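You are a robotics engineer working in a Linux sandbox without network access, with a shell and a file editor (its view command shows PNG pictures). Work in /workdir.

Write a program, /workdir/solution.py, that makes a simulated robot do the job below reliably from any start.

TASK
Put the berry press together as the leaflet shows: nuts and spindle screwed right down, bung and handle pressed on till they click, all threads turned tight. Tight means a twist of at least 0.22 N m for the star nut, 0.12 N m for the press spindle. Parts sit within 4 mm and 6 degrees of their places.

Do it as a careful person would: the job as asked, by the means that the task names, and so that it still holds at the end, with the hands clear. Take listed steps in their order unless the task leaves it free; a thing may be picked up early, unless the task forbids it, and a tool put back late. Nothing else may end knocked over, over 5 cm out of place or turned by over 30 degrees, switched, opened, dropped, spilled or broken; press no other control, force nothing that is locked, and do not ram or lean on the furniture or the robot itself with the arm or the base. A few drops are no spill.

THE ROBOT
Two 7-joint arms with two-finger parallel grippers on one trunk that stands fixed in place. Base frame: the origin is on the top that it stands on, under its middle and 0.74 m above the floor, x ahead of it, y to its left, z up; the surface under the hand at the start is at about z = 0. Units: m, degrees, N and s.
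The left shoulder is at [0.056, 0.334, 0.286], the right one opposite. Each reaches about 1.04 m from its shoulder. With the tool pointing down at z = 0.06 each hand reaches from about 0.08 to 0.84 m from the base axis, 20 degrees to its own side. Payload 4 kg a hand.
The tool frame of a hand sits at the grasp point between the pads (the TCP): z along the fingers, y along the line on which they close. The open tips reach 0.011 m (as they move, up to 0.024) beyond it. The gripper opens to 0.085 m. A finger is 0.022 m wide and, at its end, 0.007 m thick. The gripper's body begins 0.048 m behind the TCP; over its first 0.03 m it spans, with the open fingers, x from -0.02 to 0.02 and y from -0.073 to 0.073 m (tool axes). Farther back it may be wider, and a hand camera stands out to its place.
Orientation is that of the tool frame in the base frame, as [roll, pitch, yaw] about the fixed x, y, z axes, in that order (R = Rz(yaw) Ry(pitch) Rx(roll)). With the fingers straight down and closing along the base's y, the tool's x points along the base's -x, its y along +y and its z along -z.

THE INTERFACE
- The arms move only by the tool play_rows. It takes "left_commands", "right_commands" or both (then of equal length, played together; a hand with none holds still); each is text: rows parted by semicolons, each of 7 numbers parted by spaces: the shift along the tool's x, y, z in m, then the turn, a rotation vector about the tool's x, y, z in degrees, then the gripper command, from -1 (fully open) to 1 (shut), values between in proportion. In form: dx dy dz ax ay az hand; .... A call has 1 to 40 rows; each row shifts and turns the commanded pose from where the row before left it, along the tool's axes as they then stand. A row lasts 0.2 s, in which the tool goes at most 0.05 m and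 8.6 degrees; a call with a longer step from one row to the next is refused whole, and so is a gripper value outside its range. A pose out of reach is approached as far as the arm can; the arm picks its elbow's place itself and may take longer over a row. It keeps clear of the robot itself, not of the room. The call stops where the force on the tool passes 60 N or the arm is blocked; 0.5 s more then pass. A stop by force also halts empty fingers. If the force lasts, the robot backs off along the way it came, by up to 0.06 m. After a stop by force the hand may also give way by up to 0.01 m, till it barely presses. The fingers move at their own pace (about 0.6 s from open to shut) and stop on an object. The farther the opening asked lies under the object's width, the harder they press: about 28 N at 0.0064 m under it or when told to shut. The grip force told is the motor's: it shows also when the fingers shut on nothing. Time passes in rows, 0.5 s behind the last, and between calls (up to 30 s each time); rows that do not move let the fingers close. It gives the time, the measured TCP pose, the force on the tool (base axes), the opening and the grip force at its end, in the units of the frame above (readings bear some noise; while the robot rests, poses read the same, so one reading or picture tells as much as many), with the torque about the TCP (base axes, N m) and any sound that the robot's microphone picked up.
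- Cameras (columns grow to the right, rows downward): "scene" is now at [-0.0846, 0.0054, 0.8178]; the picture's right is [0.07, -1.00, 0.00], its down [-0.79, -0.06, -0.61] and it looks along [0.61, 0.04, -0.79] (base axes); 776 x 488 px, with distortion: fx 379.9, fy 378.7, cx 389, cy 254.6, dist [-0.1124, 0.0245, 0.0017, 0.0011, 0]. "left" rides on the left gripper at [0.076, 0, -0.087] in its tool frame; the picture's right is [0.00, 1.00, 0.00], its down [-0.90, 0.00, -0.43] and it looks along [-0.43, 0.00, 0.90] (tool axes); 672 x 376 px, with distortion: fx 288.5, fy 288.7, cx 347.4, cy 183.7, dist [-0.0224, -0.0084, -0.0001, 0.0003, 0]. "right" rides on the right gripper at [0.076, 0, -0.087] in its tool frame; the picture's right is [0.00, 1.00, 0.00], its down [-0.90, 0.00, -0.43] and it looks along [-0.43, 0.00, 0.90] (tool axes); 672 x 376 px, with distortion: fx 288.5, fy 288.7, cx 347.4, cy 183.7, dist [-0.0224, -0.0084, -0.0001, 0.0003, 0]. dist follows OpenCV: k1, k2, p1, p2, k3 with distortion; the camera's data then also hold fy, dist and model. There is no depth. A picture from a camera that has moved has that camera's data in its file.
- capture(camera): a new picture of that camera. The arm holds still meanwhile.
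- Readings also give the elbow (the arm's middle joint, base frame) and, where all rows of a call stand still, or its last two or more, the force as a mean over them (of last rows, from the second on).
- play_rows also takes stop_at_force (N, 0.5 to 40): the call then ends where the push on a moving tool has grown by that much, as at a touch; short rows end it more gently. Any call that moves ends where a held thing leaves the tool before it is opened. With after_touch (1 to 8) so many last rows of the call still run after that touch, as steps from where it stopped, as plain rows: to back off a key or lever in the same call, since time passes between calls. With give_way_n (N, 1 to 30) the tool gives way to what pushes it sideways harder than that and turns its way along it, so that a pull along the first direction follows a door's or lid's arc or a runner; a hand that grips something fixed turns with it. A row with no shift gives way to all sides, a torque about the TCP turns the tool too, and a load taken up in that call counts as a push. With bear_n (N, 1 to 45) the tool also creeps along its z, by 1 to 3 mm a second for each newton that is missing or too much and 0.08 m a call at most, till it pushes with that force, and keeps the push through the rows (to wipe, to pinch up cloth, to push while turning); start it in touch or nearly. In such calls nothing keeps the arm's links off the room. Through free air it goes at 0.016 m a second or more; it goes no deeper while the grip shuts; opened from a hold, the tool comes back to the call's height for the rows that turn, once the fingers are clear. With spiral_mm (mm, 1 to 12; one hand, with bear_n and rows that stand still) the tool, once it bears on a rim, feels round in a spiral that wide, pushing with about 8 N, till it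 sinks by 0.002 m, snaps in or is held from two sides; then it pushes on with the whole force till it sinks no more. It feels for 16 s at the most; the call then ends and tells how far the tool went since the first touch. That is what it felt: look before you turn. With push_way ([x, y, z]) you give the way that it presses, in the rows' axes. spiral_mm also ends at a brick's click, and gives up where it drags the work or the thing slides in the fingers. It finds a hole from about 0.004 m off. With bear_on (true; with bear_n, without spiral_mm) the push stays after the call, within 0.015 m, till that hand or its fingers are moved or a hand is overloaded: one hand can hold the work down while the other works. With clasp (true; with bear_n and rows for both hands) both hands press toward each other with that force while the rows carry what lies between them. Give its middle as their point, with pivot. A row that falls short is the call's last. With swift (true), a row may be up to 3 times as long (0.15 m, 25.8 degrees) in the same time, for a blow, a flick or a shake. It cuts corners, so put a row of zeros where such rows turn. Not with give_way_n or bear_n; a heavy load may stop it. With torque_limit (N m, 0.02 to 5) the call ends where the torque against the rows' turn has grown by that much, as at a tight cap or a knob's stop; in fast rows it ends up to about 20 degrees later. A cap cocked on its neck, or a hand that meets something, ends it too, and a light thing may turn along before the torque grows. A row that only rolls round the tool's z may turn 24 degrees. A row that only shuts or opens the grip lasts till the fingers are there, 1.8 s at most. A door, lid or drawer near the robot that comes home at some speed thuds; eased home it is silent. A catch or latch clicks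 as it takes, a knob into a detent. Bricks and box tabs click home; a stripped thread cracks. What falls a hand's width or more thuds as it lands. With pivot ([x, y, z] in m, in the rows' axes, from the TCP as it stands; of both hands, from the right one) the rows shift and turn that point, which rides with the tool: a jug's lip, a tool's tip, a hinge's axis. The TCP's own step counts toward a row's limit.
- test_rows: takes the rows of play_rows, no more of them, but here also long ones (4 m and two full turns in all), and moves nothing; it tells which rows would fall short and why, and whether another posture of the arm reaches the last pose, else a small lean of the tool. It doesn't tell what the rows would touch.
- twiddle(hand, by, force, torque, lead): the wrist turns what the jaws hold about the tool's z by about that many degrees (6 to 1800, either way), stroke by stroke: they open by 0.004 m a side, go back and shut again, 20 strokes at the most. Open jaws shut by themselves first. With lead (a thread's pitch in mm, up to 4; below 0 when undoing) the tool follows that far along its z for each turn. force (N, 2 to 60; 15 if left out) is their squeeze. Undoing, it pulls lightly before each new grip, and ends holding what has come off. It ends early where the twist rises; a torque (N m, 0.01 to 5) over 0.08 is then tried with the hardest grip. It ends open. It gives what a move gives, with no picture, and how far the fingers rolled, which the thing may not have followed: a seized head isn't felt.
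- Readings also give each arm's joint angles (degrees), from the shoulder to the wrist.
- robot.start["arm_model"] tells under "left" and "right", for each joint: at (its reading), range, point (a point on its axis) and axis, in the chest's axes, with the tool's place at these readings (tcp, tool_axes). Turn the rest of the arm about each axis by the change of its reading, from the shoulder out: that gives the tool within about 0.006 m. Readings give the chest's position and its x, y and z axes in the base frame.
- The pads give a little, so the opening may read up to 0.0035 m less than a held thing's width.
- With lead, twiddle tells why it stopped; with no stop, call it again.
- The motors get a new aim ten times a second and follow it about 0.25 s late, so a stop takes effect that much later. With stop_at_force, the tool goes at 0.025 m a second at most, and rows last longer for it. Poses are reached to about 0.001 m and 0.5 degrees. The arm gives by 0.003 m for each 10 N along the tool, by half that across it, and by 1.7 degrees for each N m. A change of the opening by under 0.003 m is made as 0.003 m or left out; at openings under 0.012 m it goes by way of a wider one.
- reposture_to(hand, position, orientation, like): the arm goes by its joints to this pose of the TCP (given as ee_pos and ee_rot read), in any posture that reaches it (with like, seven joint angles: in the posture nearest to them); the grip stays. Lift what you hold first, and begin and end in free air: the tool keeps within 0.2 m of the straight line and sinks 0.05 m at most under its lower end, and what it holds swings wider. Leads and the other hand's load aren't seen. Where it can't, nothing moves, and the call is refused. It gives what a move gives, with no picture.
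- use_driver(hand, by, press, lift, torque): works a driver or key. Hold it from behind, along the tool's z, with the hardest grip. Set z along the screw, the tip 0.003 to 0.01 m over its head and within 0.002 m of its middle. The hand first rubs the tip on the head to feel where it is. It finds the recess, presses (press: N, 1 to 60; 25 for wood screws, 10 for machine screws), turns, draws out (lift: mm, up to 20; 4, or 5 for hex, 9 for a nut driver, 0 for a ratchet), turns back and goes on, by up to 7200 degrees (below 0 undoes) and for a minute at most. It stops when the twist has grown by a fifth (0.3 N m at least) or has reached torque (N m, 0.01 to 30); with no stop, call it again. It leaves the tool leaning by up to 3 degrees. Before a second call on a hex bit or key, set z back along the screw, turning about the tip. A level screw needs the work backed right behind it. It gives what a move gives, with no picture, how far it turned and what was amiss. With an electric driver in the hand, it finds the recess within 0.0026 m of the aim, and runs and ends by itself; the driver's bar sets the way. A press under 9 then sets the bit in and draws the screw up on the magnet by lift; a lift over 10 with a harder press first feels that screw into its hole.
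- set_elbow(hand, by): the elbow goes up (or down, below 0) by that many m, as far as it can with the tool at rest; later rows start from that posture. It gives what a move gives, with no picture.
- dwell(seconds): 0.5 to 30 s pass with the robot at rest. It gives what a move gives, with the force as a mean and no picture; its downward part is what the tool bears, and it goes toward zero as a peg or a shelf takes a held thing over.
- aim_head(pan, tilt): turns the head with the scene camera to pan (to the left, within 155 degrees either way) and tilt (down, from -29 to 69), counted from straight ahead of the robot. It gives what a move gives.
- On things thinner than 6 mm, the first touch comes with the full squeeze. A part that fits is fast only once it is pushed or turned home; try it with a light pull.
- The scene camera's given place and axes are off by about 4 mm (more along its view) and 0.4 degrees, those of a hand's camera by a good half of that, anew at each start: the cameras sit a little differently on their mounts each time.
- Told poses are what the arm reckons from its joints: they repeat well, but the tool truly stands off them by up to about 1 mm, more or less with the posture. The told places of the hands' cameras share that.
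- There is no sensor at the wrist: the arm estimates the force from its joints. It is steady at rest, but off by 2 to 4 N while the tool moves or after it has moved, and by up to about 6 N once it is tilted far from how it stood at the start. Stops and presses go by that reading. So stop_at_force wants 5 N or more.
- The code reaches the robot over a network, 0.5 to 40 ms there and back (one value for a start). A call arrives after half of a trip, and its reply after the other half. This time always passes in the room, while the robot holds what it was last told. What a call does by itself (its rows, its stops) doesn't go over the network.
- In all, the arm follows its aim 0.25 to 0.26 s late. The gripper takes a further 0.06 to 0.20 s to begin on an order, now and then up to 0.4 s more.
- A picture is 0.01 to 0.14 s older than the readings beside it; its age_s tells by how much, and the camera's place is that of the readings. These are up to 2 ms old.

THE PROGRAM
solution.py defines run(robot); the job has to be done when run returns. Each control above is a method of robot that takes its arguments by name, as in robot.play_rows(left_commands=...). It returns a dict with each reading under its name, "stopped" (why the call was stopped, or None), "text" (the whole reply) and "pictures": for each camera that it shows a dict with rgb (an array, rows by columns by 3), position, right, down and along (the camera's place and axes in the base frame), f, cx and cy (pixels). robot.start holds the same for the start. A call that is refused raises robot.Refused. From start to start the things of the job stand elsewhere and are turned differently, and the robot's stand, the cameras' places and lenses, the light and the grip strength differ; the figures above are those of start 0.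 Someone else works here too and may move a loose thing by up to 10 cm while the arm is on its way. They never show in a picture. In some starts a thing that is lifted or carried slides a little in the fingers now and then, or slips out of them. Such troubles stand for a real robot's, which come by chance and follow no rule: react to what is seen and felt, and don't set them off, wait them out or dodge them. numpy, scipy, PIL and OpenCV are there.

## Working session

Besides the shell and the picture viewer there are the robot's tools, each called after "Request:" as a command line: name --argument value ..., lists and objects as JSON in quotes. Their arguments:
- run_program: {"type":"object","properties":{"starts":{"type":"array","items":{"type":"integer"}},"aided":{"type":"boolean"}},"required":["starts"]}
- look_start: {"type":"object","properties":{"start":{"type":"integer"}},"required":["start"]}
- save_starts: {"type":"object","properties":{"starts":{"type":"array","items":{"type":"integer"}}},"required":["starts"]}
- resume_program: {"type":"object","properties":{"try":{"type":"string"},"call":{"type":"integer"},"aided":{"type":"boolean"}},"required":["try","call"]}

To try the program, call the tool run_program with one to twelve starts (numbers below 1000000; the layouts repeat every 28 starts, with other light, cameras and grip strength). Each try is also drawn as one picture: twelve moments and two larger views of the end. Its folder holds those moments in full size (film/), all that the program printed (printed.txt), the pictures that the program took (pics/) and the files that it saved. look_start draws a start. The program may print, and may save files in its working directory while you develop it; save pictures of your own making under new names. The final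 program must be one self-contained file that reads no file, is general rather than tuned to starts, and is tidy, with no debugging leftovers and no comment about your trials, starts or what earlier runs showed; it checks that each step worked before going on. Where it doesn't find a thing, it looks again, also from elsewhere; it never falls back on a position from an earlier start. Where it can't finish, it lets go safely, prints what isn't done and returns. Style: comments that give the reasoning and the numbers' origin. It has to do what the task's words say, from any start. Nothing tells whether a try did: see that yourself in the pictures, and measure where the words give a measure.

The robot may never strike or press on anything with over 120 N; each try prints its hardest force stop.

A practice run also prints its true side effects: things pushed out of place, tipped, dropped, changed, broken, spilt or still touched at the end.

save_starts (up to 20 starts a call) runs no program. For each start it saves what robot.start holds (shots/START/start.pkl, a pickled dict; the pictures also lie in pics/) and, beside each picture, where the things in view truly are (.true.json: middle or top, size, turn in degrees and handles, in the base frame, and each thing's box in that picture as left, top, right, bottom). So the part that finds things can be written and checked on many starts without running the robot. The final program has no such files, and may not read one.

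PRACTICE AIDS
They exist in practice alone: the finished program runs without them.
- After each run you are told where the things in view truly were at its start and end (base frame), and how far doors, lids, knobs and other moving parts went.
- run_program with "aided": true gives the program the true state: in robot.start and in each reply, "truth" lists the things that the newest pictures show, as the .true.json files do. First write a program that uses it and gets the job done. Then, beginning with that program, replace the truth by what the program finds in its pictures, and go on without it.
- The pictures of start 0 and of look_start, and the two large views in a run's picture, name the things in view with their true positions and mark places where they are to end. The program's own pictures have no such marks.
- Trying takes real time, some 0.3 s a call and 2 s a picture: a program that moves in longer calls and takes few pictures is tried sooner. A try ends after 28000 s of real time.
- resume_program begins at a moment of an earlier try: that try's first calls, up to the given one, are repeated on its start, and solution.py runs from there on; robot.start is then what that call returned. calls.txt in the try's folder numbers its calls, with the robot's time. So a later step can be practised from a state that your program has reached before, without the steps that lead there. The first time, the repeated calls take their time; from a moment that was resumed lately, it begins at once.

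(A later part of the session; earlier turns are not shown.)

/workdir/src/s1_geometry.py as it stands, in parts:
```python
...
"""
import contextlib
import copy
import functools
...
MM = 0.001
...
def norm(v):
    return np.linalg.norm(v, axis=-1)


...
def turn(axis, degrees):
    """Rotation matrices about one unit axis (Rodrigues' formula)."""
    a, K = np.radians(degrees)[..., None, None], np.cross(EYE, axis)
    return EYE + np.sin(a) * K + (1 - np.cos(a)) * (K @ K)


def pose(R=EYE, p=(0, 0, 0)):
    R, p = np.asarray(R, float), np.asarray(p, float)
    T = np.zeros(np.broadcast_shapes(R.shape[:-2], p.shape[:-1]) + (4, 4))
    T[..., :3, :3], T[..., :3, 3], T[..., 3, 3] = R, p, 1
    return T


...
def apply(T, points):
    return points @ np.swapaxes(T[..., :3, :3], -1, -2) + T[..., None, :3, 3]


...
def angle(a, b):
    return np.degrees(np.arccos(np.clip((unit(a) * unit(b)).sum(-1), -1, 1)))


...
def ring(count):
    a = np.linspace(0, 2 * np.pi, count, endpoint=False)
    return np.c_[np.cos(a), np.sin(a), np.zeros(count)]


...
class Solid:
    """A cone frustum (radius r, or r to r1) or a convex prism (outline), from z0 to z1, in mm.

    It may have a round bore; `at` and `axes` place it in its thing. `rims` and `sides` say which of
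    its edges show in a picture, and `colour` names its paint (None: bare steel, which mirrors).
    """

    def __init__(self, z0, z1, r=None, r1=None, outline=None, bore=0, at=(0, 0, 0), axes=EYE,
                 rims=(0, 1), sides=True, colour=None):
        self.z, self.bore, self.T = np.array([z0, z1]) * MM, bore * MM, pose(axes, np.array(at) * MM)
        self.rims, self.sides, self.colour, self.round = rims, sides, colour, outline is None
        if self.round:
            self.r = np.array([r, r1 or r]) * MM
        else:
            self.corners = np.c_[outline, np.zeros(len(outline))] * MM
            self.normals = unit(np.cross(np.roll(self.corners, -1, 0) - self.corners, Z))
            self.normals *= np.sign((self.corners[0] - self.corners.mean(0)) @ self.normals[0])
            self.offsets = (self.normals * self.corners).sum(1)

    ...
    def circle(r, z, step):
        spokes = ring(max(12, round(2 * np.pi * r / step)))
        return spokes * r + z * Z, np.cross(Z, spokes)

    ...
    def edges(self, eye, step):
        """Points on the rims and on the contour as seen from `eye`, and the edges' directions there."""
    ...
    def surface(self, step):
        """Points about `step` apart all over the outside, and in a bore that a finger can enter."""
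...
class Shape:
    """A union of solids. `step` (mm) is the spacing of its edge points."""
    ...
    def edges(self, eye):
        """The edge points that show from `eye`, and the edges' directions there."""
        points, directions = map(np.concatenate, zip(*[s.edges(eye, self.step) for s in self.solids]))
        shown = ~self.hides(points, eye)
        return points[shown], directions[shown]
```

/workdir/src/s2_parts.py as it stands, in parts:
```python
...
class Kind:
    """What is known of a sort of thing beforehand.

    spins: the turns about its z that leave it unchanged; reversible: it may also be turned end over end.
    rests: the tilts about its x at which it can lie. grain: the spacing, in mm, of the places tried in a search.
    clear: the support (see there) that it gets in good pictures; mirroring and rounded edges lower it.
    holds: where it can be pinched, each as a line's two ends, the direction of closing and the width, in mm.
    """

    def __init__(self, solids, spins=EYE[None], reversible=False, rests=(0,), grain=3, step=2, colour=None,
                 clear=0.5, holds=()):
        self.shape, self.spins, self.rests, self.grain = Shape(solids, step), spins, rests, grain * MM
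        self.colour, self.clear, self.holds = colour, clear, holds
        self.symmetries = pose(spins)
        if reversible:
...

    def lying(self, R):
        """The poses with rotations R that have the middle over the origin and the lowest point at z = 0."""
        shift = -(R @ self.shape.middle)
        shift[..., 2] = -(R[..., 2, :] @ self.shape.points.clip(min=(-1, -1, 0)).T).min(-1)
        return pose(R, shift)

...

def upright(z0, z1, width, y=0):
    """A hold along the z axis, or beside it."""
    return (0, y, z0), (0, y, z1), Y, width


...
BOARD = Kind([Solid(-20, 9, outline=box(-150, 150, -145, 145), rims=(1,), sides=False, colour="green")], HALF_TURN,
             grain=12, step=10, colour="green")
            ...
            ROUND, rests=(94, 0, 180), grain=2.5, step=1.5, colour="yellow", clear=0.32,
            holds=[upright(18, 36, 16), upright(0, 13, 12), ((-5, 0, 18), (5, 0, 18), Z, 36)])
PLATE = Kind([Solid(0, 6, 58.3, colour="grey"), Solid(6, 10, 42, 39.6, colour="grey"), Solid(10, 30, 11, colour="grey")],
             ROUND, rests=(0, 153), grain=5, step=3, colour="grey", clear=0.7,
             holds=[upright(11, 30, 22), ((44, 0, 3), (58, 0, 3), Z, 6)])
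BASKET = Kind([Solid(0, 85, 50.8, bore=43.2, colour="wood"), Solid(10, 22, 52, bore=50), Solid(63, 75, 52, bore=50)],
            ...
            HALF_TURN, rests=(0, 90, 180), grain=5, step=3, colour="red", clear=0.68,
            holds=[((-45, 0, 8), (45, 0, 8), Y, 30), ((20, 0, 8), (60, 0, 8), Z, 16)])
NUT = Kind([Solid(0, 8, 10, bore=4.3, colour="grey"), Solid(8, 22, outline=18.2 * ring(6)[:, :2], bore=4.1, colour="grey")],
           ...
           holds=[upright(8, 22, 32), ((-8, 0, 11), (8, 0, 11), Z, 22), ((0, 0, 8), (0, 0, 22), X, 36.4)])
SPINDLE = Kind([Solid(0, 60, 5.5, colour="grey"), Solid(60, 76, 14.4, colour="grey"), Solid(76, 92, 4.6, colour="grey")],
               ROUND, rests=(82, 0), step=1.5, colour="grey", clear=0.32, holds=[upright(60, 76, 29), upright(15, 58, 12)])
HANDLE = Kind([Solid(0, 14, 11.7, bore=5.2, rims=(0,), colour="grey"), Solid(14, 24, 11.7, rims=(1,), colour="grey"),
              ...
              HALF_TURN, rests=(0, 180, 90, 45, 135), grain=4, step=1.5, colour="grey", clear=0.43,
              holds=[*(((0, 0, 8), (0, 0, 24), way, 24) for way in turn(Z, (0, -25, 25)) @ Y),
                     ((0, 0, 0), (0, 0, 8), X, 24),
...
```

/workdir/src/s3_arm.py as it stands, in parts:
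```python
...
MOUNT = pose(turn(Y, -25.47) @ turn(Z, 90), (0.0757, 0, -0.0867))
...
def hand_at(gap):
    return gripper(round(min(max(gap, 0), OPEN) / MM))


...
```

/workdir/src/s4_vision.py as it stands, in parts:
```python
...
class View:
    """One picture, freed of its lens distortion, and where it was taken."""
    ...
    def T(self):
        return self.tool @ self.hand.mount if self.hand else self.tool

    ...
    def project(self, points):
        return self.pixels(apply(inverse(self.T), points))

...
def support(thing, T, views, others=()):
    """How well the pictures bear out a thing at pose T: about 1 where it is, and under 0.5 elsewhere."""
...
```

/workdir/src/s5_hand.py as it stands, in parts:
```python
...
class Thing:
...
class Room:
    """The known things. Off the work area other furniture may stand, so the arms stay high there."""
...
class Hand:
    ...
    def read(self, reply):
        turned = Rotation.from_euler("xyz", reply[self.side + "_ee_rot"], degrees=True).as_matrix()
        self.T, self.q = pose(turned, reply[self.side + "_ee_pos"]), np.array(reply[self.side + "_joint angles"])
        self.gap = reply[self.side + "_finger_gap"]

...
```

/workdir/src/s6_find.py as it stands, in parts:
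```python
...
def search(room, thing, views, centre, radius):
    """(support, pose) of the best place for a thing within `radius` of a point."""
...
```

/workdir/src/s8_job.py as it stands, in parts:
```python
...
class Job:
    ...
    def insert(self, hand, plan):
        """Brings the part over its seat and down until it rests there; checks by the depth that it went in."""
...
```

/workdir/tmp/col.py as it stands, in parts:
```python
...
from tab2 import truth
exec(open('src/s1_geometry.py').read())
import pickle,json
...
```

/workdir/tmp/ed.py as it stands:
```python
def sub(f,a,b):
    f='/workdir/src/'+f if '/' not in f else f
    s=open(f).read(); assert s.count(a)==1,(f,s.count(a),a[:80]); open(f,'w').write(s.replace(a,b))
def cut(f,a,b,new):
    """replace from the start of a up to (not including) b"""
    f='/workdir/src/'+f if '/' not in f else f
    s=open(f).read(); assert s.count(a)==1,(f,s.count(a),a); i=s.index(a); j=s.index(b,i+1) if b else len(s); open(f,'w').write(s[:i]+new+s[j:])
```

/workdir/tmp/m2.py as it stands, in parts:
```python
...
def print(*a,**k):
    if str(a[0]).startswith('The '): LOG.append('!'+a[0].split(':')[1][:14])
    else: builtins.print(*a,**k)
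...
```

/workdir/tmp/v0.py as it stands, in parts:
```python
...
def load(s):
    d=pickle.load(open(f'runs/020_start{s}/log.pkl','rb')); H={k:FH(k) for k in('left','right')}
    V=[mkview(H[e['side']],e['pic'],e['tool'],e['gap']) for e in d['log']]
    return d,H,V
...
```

View /workdir/tmp/a.png

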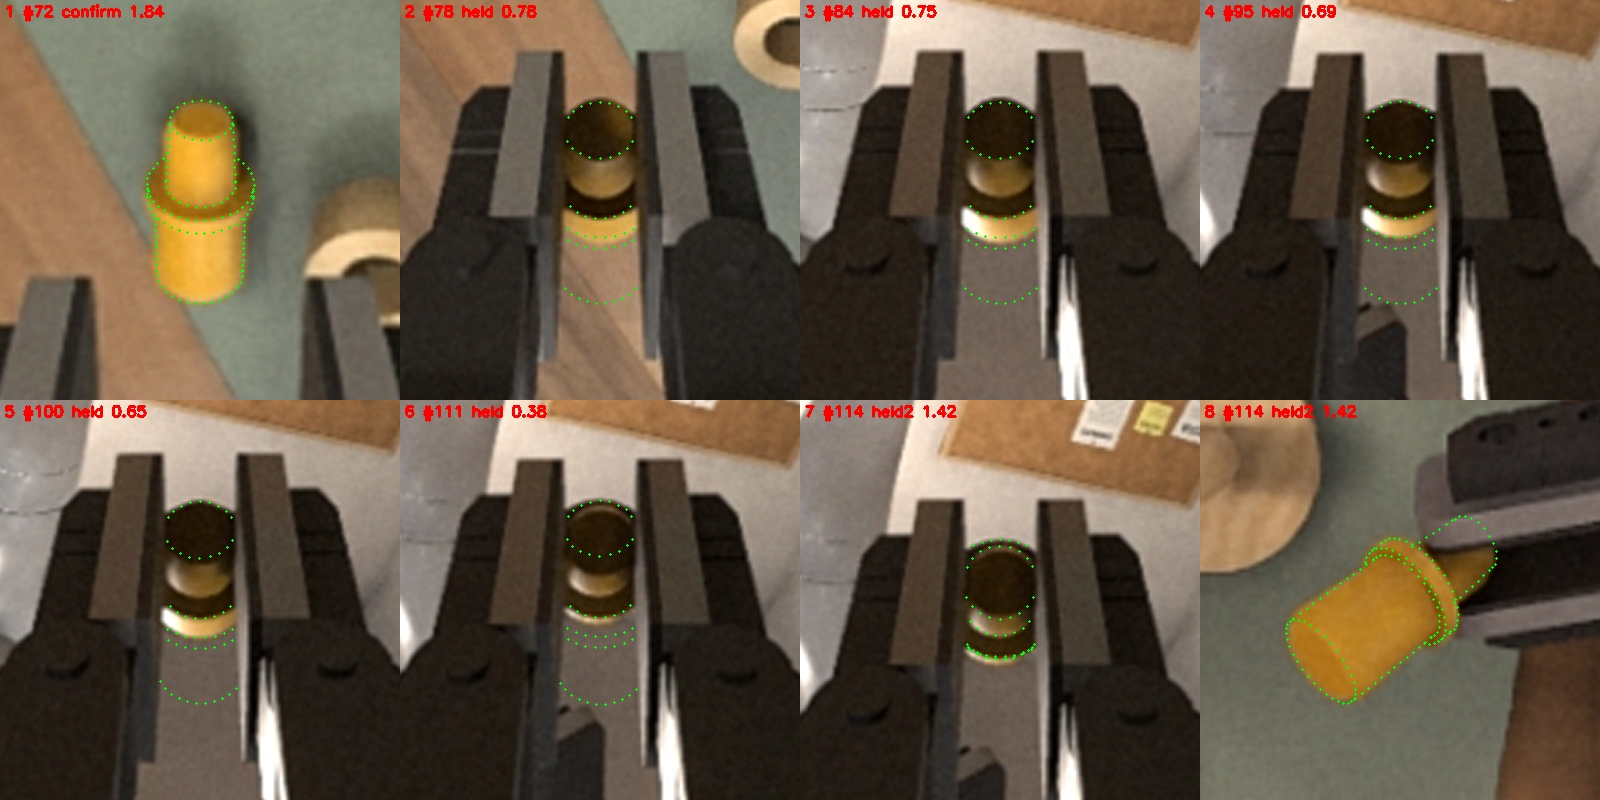

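```bash
cd /workdir && cat > tmp/pic.py <<'E'
import pickle,sys,glob,cv2,numpy as np
ims=[]
for a in sys.argv[1:]:
    run,i=a.split(':'); i=int(i)
    rec=pickle.load(open(glob.glob(f'/workdir/runs/{run}*')[0]+'/rec.pkl','rb'))
    while not (rec[i][0]=='capture' and isinstance(rec[i][2],dict)): i-=1
    p=rec[i][2]['pictures'][rec[i][1]['camera']]
    im=cv2.resize(cv2.imdecode(p['rgb'],1)[...,::-1].copy(),(806,451),interpolation=cv2.INTER_CUBIC); cv2.putText(im,f'{run} #{i}',(4,16),0,0.5,(0,0,255),2); ims.append(im)
if len(ims)%2 and len(ims)>1: ims.append(ims[0]*0)
cv2.imwrite('/workdir/tmp/a.png',np.vstack([np.hstack(ims[i:i+2]) for i in range(0,len(ims),2)]))
E
python tmp/pic.py 025_start26:495 025_start26:492 025_start24:69 025_start24:42; grep -E "search (holder|star|sleeve)" runs/025_start26/log.txt | head -8 | cut -c1-140;  grep -E "search (star)" runs/025_start24/log.txt | head -8 | cut -c1-140; cat tmp/m5.py
```

```text
[   179 # 85 c  58]   search sleeve r0.30 n3 -> 1.24 mid [587.1 277.3  73.9] tilt 0 err [ 0.1  0.3 -1.1]
[   179 # 85 c  67]   search sleeve r0.30 n3 -> 1.08 mid [633.1 330.1  74. ] tilt 0 err [ 0.1  0.1 -1. ]
[   179 # 85 c  74]   search star nut r0.30 n3 -> 1.23 mid [770.5 244.2  18.9] tilt 0 err [ 0.5  0.2 -1.1]
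[   179 # 85 c  79]   search star nut r0.30 n3 -> 1.16 mid [775.6 149.5  19. ] tilt 0 err [ 0.6 -0.5 -1. ]
[   179 # 85 c  90]   search holder r0.30 n3 -> 1.15 mid [685.7 390.6  23. ] tilt 0
[   179 # 85 c  90]   search holder r0.30 n3 -> 1.12 mid [837.4 259.3  14.9] tilt 0
[   497 #247 c 140]   search sleeve r0.01 n1 -> 0.94 mid [587.2 276.9  74. ] tilt 0 err [ 0.2 -0.1 -1. ]
[   552 #273 c 150]   search sleeve r0.01 n1 -> 1.05 mid [632.9 330.   74. ] tilt 0 err [-0.1 -0.  -1. ]
[   120 # 60 c  69]   search star nut r0.30 n3 -> 1.10 mid [776.7 219.4  18.9] tilt 0 err [ 0.7  1.4 -1.1]
[   120 # 60 c  74]   search star nut r0.30 n3 -> 0.46 mid [808.3 110.6  13.5] tilt 52 err [ 0.3  1.6 -0.5]
[   120 # 60 c  76]   search star nut r0.30 n3 -> 0.17 mid [561.3  33.6  35.6] tilt 52 err [-246.7  -75.4   21.6]
[   161 # 66 c  77]   search star nut r0.02 n3 -> 0.50 mid [808.6 110.6  13.5] tilt 52 err [ 0.6  1.6 -0.5]
[   166 # 69 c  78]   search star nut r0.02 n3 -> 0.46 mid [808.7 110.2  13.5] tilt 52 err [ 0.7  1.2 -0.5]
[   186 # 78 c  80]   search star nut r0.16 n3 -> 0.61 mid [807.6 111.5  13.5] tilt 52 err [-0.4  2.5 -0.5]
[   202 # 83 c  81]   search star nut r0.02 n3 -> 0.47 mid [808.4 110.7  13.3] tilt 52 err [ 0.4  1.7 -0.7]
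[   207 # 86 c  82]   search star nut r0.02 n3 -> 0.47 mid [808.3 110.2  13.6] tilt 52 err [ 0.3  1.2 -0.4]
__name__='x'; exec(open('tmp/m2.py').read())
n,k=map(int,sys.argv[1:3]); rb,job=setup(n)
for h in job.hands: h.park()
part=job.todo[k]; room=job.room
for p in job.todo[:k]: p.T=None
print(part.name,part.middle(),part.T[:3,2],[(b.T[:2,3],round(yaw(b.T))) for b in room.ground[1:]])
grips, symmetries = grips_of(part.kind), part.kind.symmetries
T = (part.T @ symmetries)[:, None] @ np.stack([g.T for g in grips])
leans = angle(T[..., :3, 2], -Z)
usable = (leans < 92) & (room.gap(apply(T, np.stack([g.tips for g in grips])), 0.01, room.placed([part])).min(-1) > -0.003)
which,T=np.argwhere(usable),T[usable]; hand=job.hands[0]; out=[]
for c,i,q in hand.ranked(backed(T,HOVER),leans[usable]**2/50)[:600]:
    g=grips[which[i,1]]; path=np.r_[backed(T[i], SWEEP), shifted(T[i], np.outer((0.03, 0.06), Z))]; P=hand.along(q,path)
    if P is None: continue
    f,b=hand_at(g.width+SPARE); r={}
    for th in room.placed([part]):
        for nm,pts in(('f',f.points),('b',b.points)):
            d=th.distance(apply(path,pts),.03).min()-(.004 if nm=='b' else 0)
            if d<.004: r[th.name+nm]=round(d*1e3,1)
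        d=th.distance(hand.arm.spine(P),.2).min()-.075
        if d<.004: r[th.name+'S']=round(d*1e3,1)
    pts=hand.arm.spine(P); d=np.maximum(-room.area.distance(pts),pts[...,2]-room.HIGH).min()-.075
    if d<.004: r['area']=round(d*1e3,1)
    r={k:float(v) for k,v in r.items()}
    out.append((min(r.values(),default=9),round(c),round(g.width*1e3),round(leans[usable][i]),T[i][:3,1].round(2),r,P[3].round(0)))
for o in sorted(out,key=lambda o:-o[0])[:8]: print(o)
```

View /workdir/tmp/a.png

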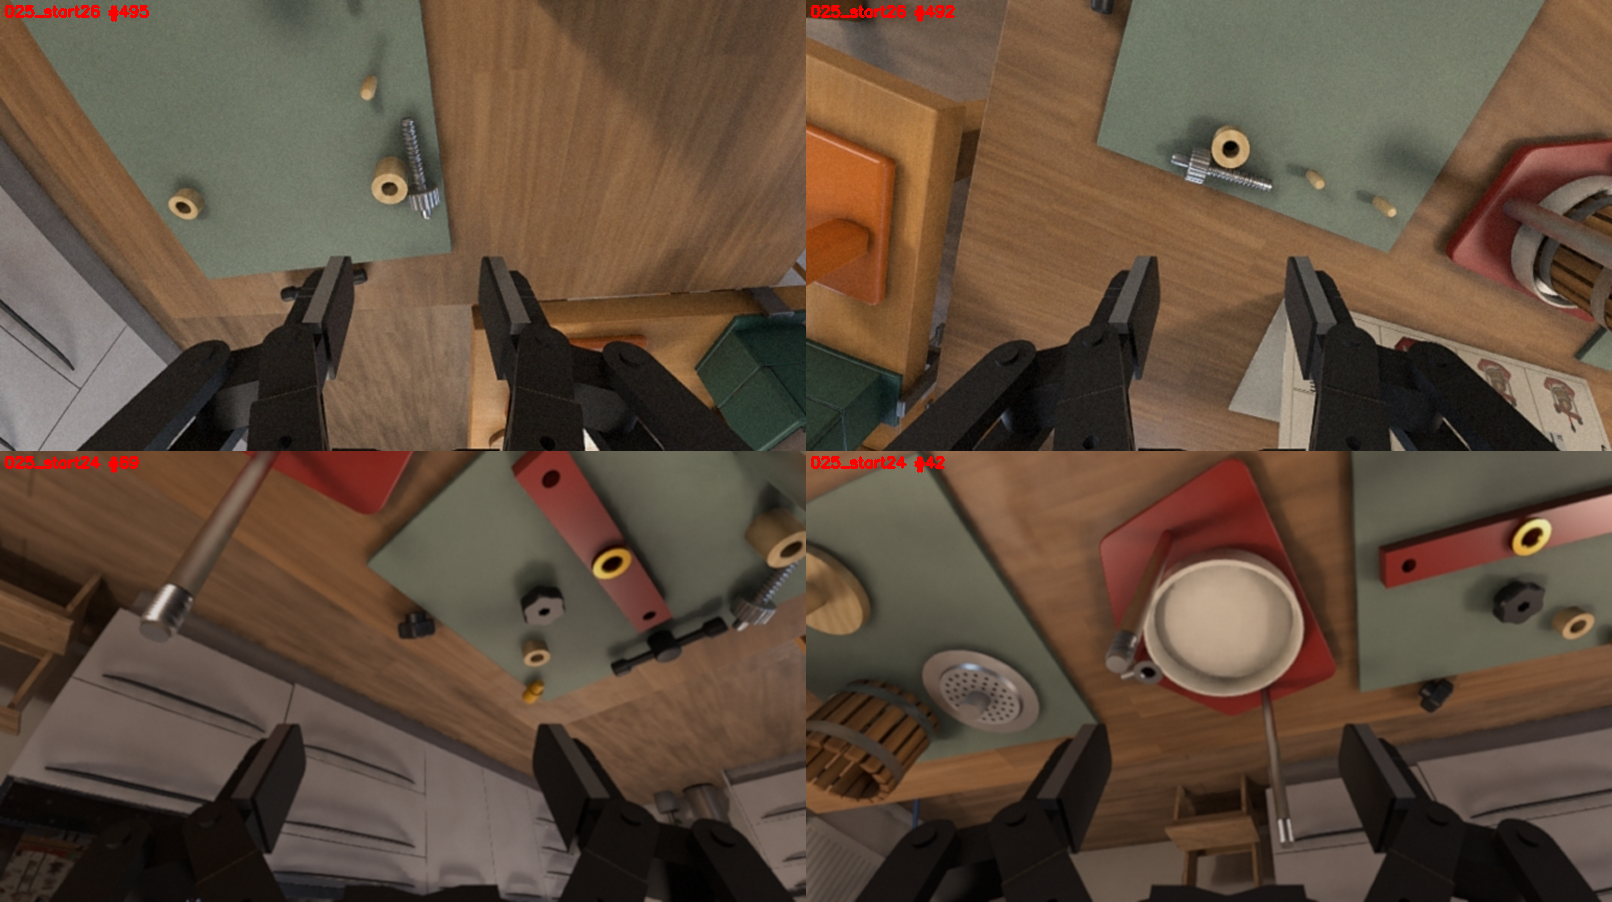

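```bash
cd /workdir && for s in 1 2 6 21 26; do echo == $s; sed -n '/ATTEMPT yoke/,/DONE yoke/p' runs/025_start$s/log.txt | grep -vE "search|confirm|closed|ATTEMPT|DONE" | tail -7 | cut -c19-200; done; grep -h inserted runs/025*/log.txt | awk '{print $(NF-4),$(NF-3),$(NF-2)}' | tr '\n' ';'
```

```text
== 1
]   press 1.08 d [-0.5 -0.7 -0. ] r [0. 0. 0.] at [518.8  50.1  -0.8]
]   held yoke 0.73  vs grip d [ 0.  -0.  -0.1] r [ 0.1  0.7 -0.2] mid [518.9  50.6 199. ] tilt 0 err [-0.1 -0.4 -1. ]
]   press 1.11 d [-0.2  0.1 -0. ] r [0. 0. 0.] at [518.6  50.2  -0.8]
]     play_rows {'stop_at_force': 7} ['stopped in row 18 (left hand): the force on the '] p [513.1  54.5 183.3] F [ 0.7 -0.3 -3.7] gap 30.0
]     play_rows {'bear_n': 8, 'spiral_mm': 4} ['stopped in row 2 (left hand): it sank and bears '] p [512.2  55.9 173.8] F [ 0.9 -0.9 -2.2] gap 30.0
]   inserted off 1.4 -0.3 1.3 cost 39
]   seated yoke n1 0.99 off 0.6 0.5 0.2 mid [518.6  50.8 160.7] tilt 0 err [ 0.6 -1.2 -0.3]
== 2
]   held yoke 0.59 SLID vs grip d [ 0.9 -0.  -0.3] r [0.5 0.4 0.3] mid [461.5  26.2 200. ] tilt 0 err [-0.5  0.2  0. ]
]   HELD2 yoke 0.68 vs grip d [ 0.9  0.1 -0.3] r [0.5 0.2 0.2] mid [461.5  26.2 200. ] tilt 0 err [-0.5  0.2 -0. ]
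]   press 1.00 d [ 0.1  0.2 -0. ] r [ 0.  -0.   0.3] at [461.8  26.5  -0.4]
]     play_rows {'stop_at_force': 7} ['stopped in row 18 (left hand): the force on the '] p [462.6  -5.6 183.7] F [-0.8  1.5  1.2] gap 30.1
]     play_rows {'bear_n': 8, 'spiral_mm': 4} ['stopped in row 2 (left hand): it sank and bears '] p [461.8  -6.8 174.6] F [ 0.1  0.3 -0.5] gap 30.1
]   inserted off 1.1 1.0 1.6 cost 21
]   seated yoke n1 0.94 off 1.0 0.8 0.2 mid [460.8  26.  161.4] tilt 0 err [-0.2  1.   0.4]
== 6
]   held yoke 0.69  vs grip d [ 0.1 -0.  -0. ] r [-0.   1.5 -0. ] mid [425.    5.3 206.8] tilt 1 err [ 0.   0.3 -1.2]
]   press 0.95 d [0.6 0.1 0. ] r [ 0.  -0.   0.2] at [425.2   5.6  -1.1]
]   held yoke 0.67  vs grip d [ 0.1 -0.   0. ] r [-0.1  1.8 -0. ] mid [424.9   5.4 199. ] tilt 0 err [-0.1 -0.6 -1. ]
]   press 0.95 d [ 0.1 -0.1  0. ] r [ 0. -0. -0.] at [425.3   5.5  -1.1]
]     play_rows {'stop_at_force': 7} ['stopped in row 21 (left hand): the force on the '] p [428.    3.7 174.9] F [-0.5 -0.2 -2.8] gap 30.0
]   inserted off 0.5 0.7 0.5 cost 53
]   seated yoke n1 0.93 off 0.2 0.1 0.3 mid [425.    5.5 160.1] tilt 0 err [ 0.  -0.5 -0.9]
== 21
]   press 0.97 d [ 0.7  0.4 -0. ] r [0. 0. 0.] at [409.8  78.1  -1.3]
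]   held yoke 0.76  vs grip d [ 0.  0. -0.] r [-0.1  0.8  0.3] mid [410.2  78.  198.4] tilt 0 err [ 0.2  0.  -1.6]
]   press 0.98 d [-0.  -0.1 -0. ] r [0. 0. 0.] at [409.8  78.   -1.3]
]     play_rows {'stop_at_force': 7} ['stopped in row 18 (left hand): the force on the '] p [409.2  75.3 184. ] F [ 1.1 -0.1 -2.6] gap 30.0
]     play_rows {'bear_n': 8, 'spiral_mm': 4} ['stopped in row 2 (left hand): it sank and bears '] p [408.5  74.2 173.9] F [-0.8 -1.9 -1.8] gap 30.0
]   inserted off 1.2 0.1 0.9 cost 34
]   seated yoke n1 0.93 off 1.0 0.2 0.1 mid [408.9  77.9 159.9] tilt 0 err [-0.1 -0.1 -1.1]
== 26
]   press 1.04 d [ 0.1  0.1 -0. ] r [-0. -0.  0.] at [484.6  97.6  -0.6]
]   held yoke 0.80  vs grip d [-0.  -0.  -0.2] r [ 0.1 -0.  -0. ] mid [484.3  97.8 198.7] tilt 0 err [ 0.3 -0.2 -1.3]
]   press 1.09 d [-0.2 -0.2 -0. ] r [-0. -0.  0.] at [484.3  97.4  -0.7]
]     play_rows {'stop_at_force': 7} ['stopped in row 18 (left hand): the force on the '] p [469.9  82.  182.6] F [ 0.2 -0.6 -2.6] gap 30.0
]     play_rows {'bear_n': 8, 'spiral_mm': 4} ['stopped in row 2 (left hand): it sank and bears '] p [470.7  82.7 173.9] F [-1.2 -1.9 -2.4] gap 30.0
]   inserted off 1.2 -0.3 0.7 cost 28
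]   seated yoke n1 0.95 off 0.8 0.6 0.0 mid [485.   97.5 160.9] tilt 0 err [ 0.  -0.5 -0.1]
0.7 1.9 0.3;0.7 -0.4 0.1;0.5 -1.7 0.2;0.4 0.2 0.4;0.2 -0.9 0.2;2.2 -0.4 0.3;1.4 -0.3 1.3;0.1 -0.5 0.2;0.3 1.5 0.2;0.7 0.3 0.2;1.1 -2.1 0.1;0.2 1.6 0.3;0.6 -0.8 0.3;0.4 -1.5 0.3;1.0 -0.1 0.3;1.7 -1.4 0.3;0.2 1.0 0.3;1.1 1.0 1.6;0.2 -0.0 0.4;1.2 -1.1 0.4;1.1 0.9 0.1;0.5 -2.3 0.7;0.3 0.5 0.3;0.7 0.5 0.2;1.0 -0.3 0.3;1.3 1.4 0.4;0.3 -0.7 0.2;1.4 -0.9 0.3;1.2 0.1 0.9;0.9 -0.2 0.3;0.2 0.7 0.3;1.2 0.4 0.4;0.5 -1.7 0.2;1.6 -0.9 0.2;0.4 -1.1 0.1;1.1 -1.0 0.2;1.2 -0.3 0.7;0.2 -0.7 0.2;2.0 0.1 0.3;0.4 -1.8 0.1;0.4 -0.0 0.1;0.5 -1.0 0.3;0.6 0.0 0.2;1.5 -0.4 0.4;0.3 0.3 0.1;0.5 0.7 0.5;1.4 -1.8 0.5;1.1 -0.8 0.5;1.3 -0.1 0.2;0.6 -0.2 0.3;
```

```bash
cd /workdir && cat tmp/m2.py; cat tmp/tab2.py | head -40
```

```text
exec(open('tmp/v0.py').read())
import builtins
LOG=[]
def print(*a,**k):
    if str(a[0]).startswith('The '): LOG.append('!'+a[0].split(':')[1][:14])
    else: builtins.print(*a,**k)
class Mock:
    class Refused(Exception): pass
    def __init__(s,n):
        s.start=pickle.load(open(f'shots/{n}/start.pkl','rb')); s.st={k:v for k,v in s.start.items() if k not in('pictures','truth')}; s.st['stopped']=None; s.st['text']=''; s.t=0; s.width=0; s.rolled=0
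        s.arms={k:Arm(s.start,k) for k in('left','right')}
    def reposture_to(s,hand,position,orientation,like):
        s.t+=np.abs(np.array(like)-s.st[hand+'_joint angles']).max()/18+1
        s.st.update({hand+'_ee_pos':position,hand+'_ee_rot':orientation,hand+'_joint angles':like}); return s.st
    def play_rows(s,left_commands=None,right_commands=None,**o):
        h='left' if left_commands else 'right'; rows=np.array([r.split() for r in (left_commands or right_commands).split(';')],float)
        T=pose(Rotation.from_euler('xyz',s.st[h+'_ee_rot'],degrees=True).as_matrix(),s.st[h+'_ee_pos'])
        assert norm(rows[:,:3]).max()<=.05 and norm(rows[:,3:6]).max()<=8.6
        for r in rows: T=T@nudge(np.r_[r[:3],np.radians(r[3:6])])
        q=s.arms[h].follow(np.array(s.st[h+'_joint angles']),T[None])[0]; s.t+=.2*len(rows)+.5
        if not np.isfinite(s.arms[h].strain(q)): print('   LIMIT',h,q)
        g=(1-rows[-1,6])/2*OPEN
        s.st.update({h+'_ee_pos':T[:3,3],h+'_ee_rot':Rotation.from_matrix(T[:3,:3]).as_euler('xyz',degrees=True),h+'_joint angles':q})
        if g>1e-4: s.st[h+'_finger_gap']=g
        elif s.width: s.st[h+'_finger_gap']=s.width; s.width=0
        return {**s.st,'text':'heard: snap' if o.get('bear_n',0)>20 else ''}
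    def twiddle(s,hand,by,force,torque,lead):
        s.rolled+=1; s.t+=by/11; stop=s.rolled>=2; return {**s.st,'fingers rolled':by,'text':'twist at the wrist rose' if stop else ''}
    def dwell(s,seconds): s.t+=1; return s.st
    def capture(s,camera): return {'pictures':{camera:None}}
View=lambda *a:object()
refine=lambda shape,T,*a,**k:T
support=lambda *a:1
search=lambda *a:(0,None)
track_held=lambda hand,view:hand.hold
fit_seated=lambda room,part,views:(1,part.press.T@part.seat)
_c=Hand.close_on
def close_on(s,part,grip):
    s.robot.width=grip.width; _c(s,part,grip); LOG.append(f"{s.side[0]}{grip.width*1e3:.0f}@{angle(s.T[:3,2],-Z):.0f}")
Hand.close_on=close_on
_p=Job.put_down
def put_down(s,h): LOG.append('PUT'); _p(s,h)
Job.put_down=put_down
_i=Job.insert
def insert(s,h,plan): LOG.append(f'c{plan[0]:.0f}'); _i(s,h,plan); h.glide(shifted(h.aim,Z*(.004+h.load.touch))); s.robot.rolled=0
Job.insert=insert
def locate(s,t,h): return False
Job.locate=locate
_t=Hand.travel
def travel(h,goal,q):
    try: _t(h,goal,q)
    except Trouble:
        import traceback; LOG.append('NOWAY'); LOG.count('NOWAY')<2 and builtins.print('  NOWAY',[f.name for f in traceback.extract_stack()[-4:-1]],h.q.round(0),q.round(0),goal[:3,3],goal[:3,2],h.clearance(h.T[None],h.q[None],h.gap,h.carried())*1e3,h.clearance(goal[None],q[None],h.gap,h.carried())*1e3); raise
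Hand.travel=travel
NAMES={'bung':'outlet bung','drain plate':'drain plate','basket':'press basket','ram':'wooden ram','sleeve':'spacer sleeve','yoke':'press yoke','star nut':'star nut','spindle':'press spindle','handle':'press handle'}
def setup(n):
    rb=Mock(n); job=Job(rb); room=job.room; TR=truth(n); rng=np.random.default_rng(n)
    def get(name):
        c=[t for t in TR if name in t['name'] and not t.get('used')]
        if not c: return None
        c[0]['used']=1; return c[0]
    def flat(t,kind):
        T=kind.lying(turn(Z,t['yaw'])); return shifted(T,[*t['centre'][:2],Room.LEVEL])
    job.press.T=flat(get('press base'),BASE); room.things+=[job.press,Thing('leaflet',LEAFLET,flat(get('leaflet'),LEAFLET))]
    for nm in('parts board','fittings board'):
        t=get(nm) or dict(yaw=45,centre=[.75,.28]); room.ground.append(Thing('board',BOARD,flat(t,BOARD)))
    for p in job.todo:
        t=get(NAMES[p.name]) or dict(yaw=0,tilt=0 if p.name not in('bung','spindle') else 90,centre=room.ground[2].T[:3,3]+(.1,-.08,0),made=1)
        if 'made' in t: builtins.print('  made up',p.name)
        T=shifted(p.kind.lying(turn(Z,t['yaw']+90*(p.name in('bung','spindle')))@turn(X,t['tilt'])),[*t['centre'][:2],Room.LEVEL])
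        for k in range(10):
            if room.gap(apply(T,p.shape.points),.01,room.ground).min()<-1e-4: T=shifted(T,Z*.001)
        p.T=T; room.things.append(p)
    room.unknown=-1; room.mark_area(); return rb,job
if __name__=='__main__':
  for n in map(int,sys.argv[1:]):
    rb,job=setup(n); t0=time.time(); out=[]
    for h in job.hands: h.park()
    for p in list(job.todo):
        LOG=[]; t1=time.time(); T0=p.T
        try: job.install(p)
        except Missing as e: LOG.append('FAILED'); p.T=None
        except Exception as e:
            import traceback; traceback.print_exc(); LOG.append('CRASH'); break
        finally: out.append(p.name[:3]+':'+','.join(LOG)[:70]+(f'({time.time()-t1:.0f}s)' if time.time()-t1>12 else ''))
    job.finish(); print(n,f'sim {rb.t:.0f} cpu {time.time()-t0:.0f}',' '.join(out),flush=True)
import json,glob,pickle
import numpy as np
def truth(s):
    th={}
    for c in ['scene','left','right']:
        d=json.load(open(f'shots/{s}/pics/000_{c}.true.json'))
        for t in d['things']:
            if 'centre' in t: th[(t['name'],tuple(t['centre']))]=t
    return list(th.values())
if __name__=='__main__':
  rel={}
  for s in range(28):
    T=truth(s)
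    for bn,names in (('press fittings board',['press yoke','spacer sleeve','star nut','press spindle','press handle','outlet bung']),('press parts board',['drain plate','press basket','wooden ram'])):
        b=[t for t in T if t['name']==bn]
        if not b: continue
        b=b[0]; a=np.radians(b['yaw']); R=np.array([[np.cos(a),np.sin(a)],[-np.sin(a),np.cos(a)]])
        rel.setdefault(bn,[]).append((*b['centre'][:2],b['yaw']))
        for t in T:
            if t['name'] in names:
                p=R@(np.array(t['centre'][:2])-b['centre'][:2])
                rel.setdefault(t['name'],[]).append((round(p[0]*1000),round(p[1]*1000),int((t['yaw']-b['yaw']+180)%360-180)))
  for k,v in rel.items(): print(k,' '.join(str(x).replace(' ','') for x in v))
```

```bash
cd /workdir && cp -r src dev/src_025 && cat tmp/v0.py && python - <<'E'
import sys; sys.path.insert(0,'/workdir/tmp')
from ed import *
sub('s1_geometry.py','''            self.normals *= np.sign((self.corners[0] - self.corners.mean(0)) @ self.normals[0])
            self.offsets = (self.normals * self.corners).sum(1)''','''            self.normals *= np.sign((self.corners[0] - self.corners.mean(0)) @ self.normals[0])
            self.offsets = (self.normals @ self.corners.T).max(1)  # for distances, hollows are filled in''')
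sub('s1_geometry.py','or a convex prism (outline)','or a prism (outline)')
cut('s2_parts.py','    holds: where it can be pinched','    def lying','''    holds: where it can be pinched (see Hold). feels: its solids as the fingers feel them, if unlike its looks.
    """

    def __init__(self, solids, spins=EYE[None], reversible=False, rests=(0,), grain=3, step=2, colour=None,
                 clear=0.5, holds=(), feels=None):
        self.shape, self.spins, self.rests, self.grain = Shape(solids, step), spins, rests, grain * MM
        self.colour, self.clear, self.holds = colour, clear, holds
        if feels:
            self.shape.points = Shape(feels, step).points
        self.symmetries = pose(spins)
        if reversible:
            self.symmetries = np.r_[self.symmetries, self.symmetries @ pose(turn(X, 180), Z * self.shape.high[2])]
        painted = np.concatenate([s.surface(self.shape.size / 25) for s in solids if s.colour == colour])
        self.painted = painted[np.linspace(0, len(painted) - 1, 41).astype(int)].clip(min=(-1, -1, 0))

''')
cut('s2_parts.py','def upright','ROD = ','''# A line from a to b (mm) that the pads can pinch, the way they close, the width there, and a cost if it is shaky.
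Hold = collections.namedtuple("Hold", "a b way width cost", defaults=[0])


def upright(z0, z1, width, y=0, cost=0):
    """A hold along the z axis, or beside it."""
    return Hold((0, y, z0), (0, y, z1), Y, width, cost)


''')
sub('s1_geometry.py','import contextlib\n','import collections\nimport contextlib\n')
sub('s2_parts.py','holds=[upright(18, 36, 16), upright(0, 13, 12), ((-5, 0, 18), (5, 0, 18), Z, 36)])',
 'holds=[upright(18, 36, 16), upright(0, 13, 12, cost=20), Hold((-5, 0, 18), (5, 0, 18), Z, 36)])')
sub('s2_parts.py','((44, 0, 3), (58, 0, 3), Z, 6)','Hold((44, 0, 3), (58, 0, 3), Z, 6)')
sub('s2_parts.py','[((-45, 0, 8), (45, 0, 8), Y, 30), ((20, 0, 8), (60, 0, 8), Z, 16)]','[Hold((-45, 0, 8), (45, 0, 8), Y, 30), Hold((20, 0, 8), (60, 0, 8), Z, 16)]')
cut('s2_parts.py','NUT = ','SPINDLE = ','''# The jaws stop at 32 mm on a nut's six lobes and at 37 mm between them, as they would on a plain hexagon.
STAR = ring(36)[:, :2] * (17.25 - 1.25 * np.cos(np.radians(60 * np.arange(36))))[:, None]
NUT = Kind([Solid(0, 8, 10, bore=4.3, colour="grey"), Solid(8, 22, outline=STAR, bore=4.1, colour="grey")],
           turn(Z, np.arange(0, 360, 60)), rests=(0, 52, 90, 180), step=1.5, colour="grey", clear=0.53,
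           feels=[Solid(0, 8, 10), Solid(8, 22, outline=18.4 * ring(6)[:, :2])],
           holds=[upright(8, 22, 32), Hold((-8, 0, 11), (8, 0, 11), Z, 22), Hold((0, 0, 8), (0, 0, 22), X, 37, 25)])
''')
cut('s2_parts.py','              holds=[*(((0, 0, 8)','','''              holds=[*(Hold((0, 0, 8), (0, 0, 24), way, 24) for way in turn(Z, (0, -25, 25)) @ Y),
                     Hold((0, 0, 0), (0, 0, 8), X, 24),
                     *(Hold((38, 0, 14), (52, 0, 14), way, 16) for way in turn(X, range(0, 180, 10)) @ Y)])
''')
sub('s2_parts.py','upright(15, 58, 12)','upright(8, 58, 12)')
E
cat > tmp/rv.py <<'E'
exec(open('tmp/v0.py').read())
import re,glob
class Stub:
    def shapes(s): return [(shape,s.T) for shape in hand_at(s.gap)]
class Rec:
    def __init__(s,run):
        s.d=glob.glob(f'runs/{run}*')[0]; s.rec=pickle.load(open(s.d+'/rec.pkl','rb')); s.mount={}
        for l in open(s.d+'/log.txt'):
            m=re.search(r'mount (\w+) d \[(.*?)\] r \[(.*?)\]',l)
            if m: s.mount[m[1]]=pose(Rotation.from_rotvec(np.array(m[3].split(),float),degrees=True).as_matrix()@MOUNT[:3,:3],MOUNT[:3,3]+np.array(m[2].split(),float)*MM)
    def view(s,i):
        while not(s.rec[i][0]=='capture' and isinstance(s.rec[i][2],dict)): i-=1
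        side=s.rec[i][1]['camera']; p=dict(s.rec[i][2]['pictures'][side]); p['rgb']=cv2.imdecode(p['rgb'],1)
        j=i
        while not(isinstance(s.rec[j][2],dict) and side+'_ee_pos' in s.rec[j][2]): j-=1
        r=s.rec[j][2]; h=Stub(); h.side=side; h.mount=s.mount[side]; h.gap=r[side+'_finger_gap']
        h.T=pose(Rotation.from_euler('xyz',r[side+'_ee_rot'],degrees=True).as_matrix(),r[side+'_ee_pos'])
        v=View(p,h); v.truth=s.rec[i][2].get('truth',[]); return v
def crop(view,shape,T,tag=''):
    c=view.project(apply(T,shape.middle))[0]; r=max(30,min(190,0.75*shape.size*view.K[0,0]/norm(view.T[:3,3]-apply(T,shape.middle)[0])))
    scale,o=200/r,c-r
    im=cv2.warpAffine(view.rgb[...,::-1].copy(),np.c_[np.eye(2)*scale,-o*scale],(400,400),flags=cv2.INTER_CUBIC)
    im=(255*(im/255)**.7).astype(np.uint8)
    for u,v in (view.project(apply(T,view.edges(shape,T)[0]))-o)*scale: cv2.circle(im,(int(round(u)),int(round(v))),1,(0,255,0),-1)
    cv2.putText(im,tag,(4,16),0,.5,(0,0,255),2); return im
def tile(ims,c=4):
    ims=list(ims)
    while len(ims)%c: ims.append(ims[0]*0)
    cv2.imwrite('tmp/a.png',np.vstack([np.hstack(ims[i:i+c]) for i in range(0,len(ims),c)]))
E
cat > tmp/t1.py <<'E'
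exec(open('tmp/rv.py').read())
ims=[]
for run,ids,c,z in (('025_start24',(60,57,66,69),(.808,.109),0),('025_start1',(372,),(.742,.127),.009),('025_start1',(452,),(.742,.127),.009),('025_start21',(359,),(.649,.256),0),):
    R=Rec(run); views=[R.view(i) for i in ids]; room=Room(); room.unknown=-1
    if z: room.ground.append(Thing('b',BOARD,pose(p=(*c,Room.LEVEL))))
    th=Thing('nut',NUT); t=time.time(); s,T=search(room,th,views,np.array([*c,0]),.03); print(run,round(s,2),apply(T,NUT.shape.middle)[0]*1e3,angle(T[:3,2],Z),time.time()-t,[t['centre'] for t in views[-1].truth if 'nut' in t['name']])
    ims+=[crop(v,NUT.shape,T,f'{support(th,T,[v]):.2f}') for v in views]
tile(ims)
E
export OMP_NUM_THREADS=1 OPENBLAS_NUM_THREADS=1; python tmp/t1.py
```

```text
import sys,pickle,time,glob; sys.path.insert(0,'tmp')
exec(''.join(open(f).read() for f in sorted(glob.glob('src/s[1-9]*.py'))))
from tab2 import truth
np.set_printoptions(linewidth=200,suppress=True,precision=2)
class FH:
    def __init__(s,side): s.side=side; s.mount=MOUNT
    def shapes(s): return [(x,s.T) for x in hand_at(s.gap)]
def mkview(h,pic,T,gap):
    h.T=T; h.gap=gap; return View(pic,h)
def load(s):
    d=pickle.load(open(f'runs/020_start{s}/log.pkl','rb')); H={k:FH(k) for k in('left','right')}
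    V=[mkview(H[e['side']],e['pic'],e['tool'],e['gap']) for e in d['log']]
    return d,H,V
def startviews(s):
    st=pickle.load(open(f'shots/{s}/start.pkl','rb')); V=[View(st['pictures']['scene'])]
    for k in('left','right'):
        T=pose(Rotation.from_euler('xyz',st[k+'_ee_rot'],degrees=True).as_matrix(),st[k+'_ee_pos'])
        V.append(mkview(FH(k),st['pictures'][k],T,st[k+'_finger_gap']))
    return V
def draw(view,items,scale=2,crop=None,others=()):
    size=np.array(view.rgb.shape[1::-1])*scale; o=np.zeros(2)
    if crop is not None:
        c,r=crop; o=view.project(c[None])[0]-r; size=np.array([2*r,2*r])*scale
    im=cv2.warpAffine(view.rgb[...,::-1].copy(),np.c_[np.eye(2)*scale,-o*scale],tuple(int(round(x)) for x in size),flags=cv2.INTER_CUBIC)
    for k,(shape,T) in enumerate(items):
        P,D=view.edges(shape,T,others)
        for u,v in (view.project(apply(T,P))-o)*scale: cv2.circle(im,(int(round(u)),int(round(v))),1,[(0,255,0),(255,255,0),(255,0,255),(0,255,255)][k%4],-1)
    return im
def sheet(ims,cols,out='tmp/a.png'):
    H=max(i.shape[0] for i in ims); W=max(i.shape[1] for i in ims)
    ims=[cv2.copyMakeBorder(i,0,H-i.shape[0],0,W-i.shape[1],0) for i in ims]
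    while len(ims)%cols: ims.append(np.zeros_like(ims[0]))
    cv2.imwrite(out,np.vstack([np.hstack(ims[i:i+cols]) for i in range(0,len(ims),cols)]))
def yaw(T): return math.degrees(math.atan2(T[1,0],T[0,0]))
025_start24 0.51 [808.43 109.9   13.46] 51.99664601228804 1.3289012908935547 [[0.808, 0.109, 0.014], [0.776, 0.218, 0.02]]
025_start1 0.96 [741.49 128.61  20.58] 29.61316289508336 0.29953932762145996 [[0.742, 0.127, 0.02], [0.449, 0.101, 0.177]]
025_start1 0.87 [743.37 126.61  18.98] 0.0027174135838255215 0.282027006149292 [[0.742, 0.127, 0.02], [0.449, 0.101, 0.177]]
025_start21 0.82 [649.84 255.99  15.87] 86.22267059225784 0.22872281074523926 [[0.649, 0.256, 0.016], [0.417, 0.163, 0.177]]
```

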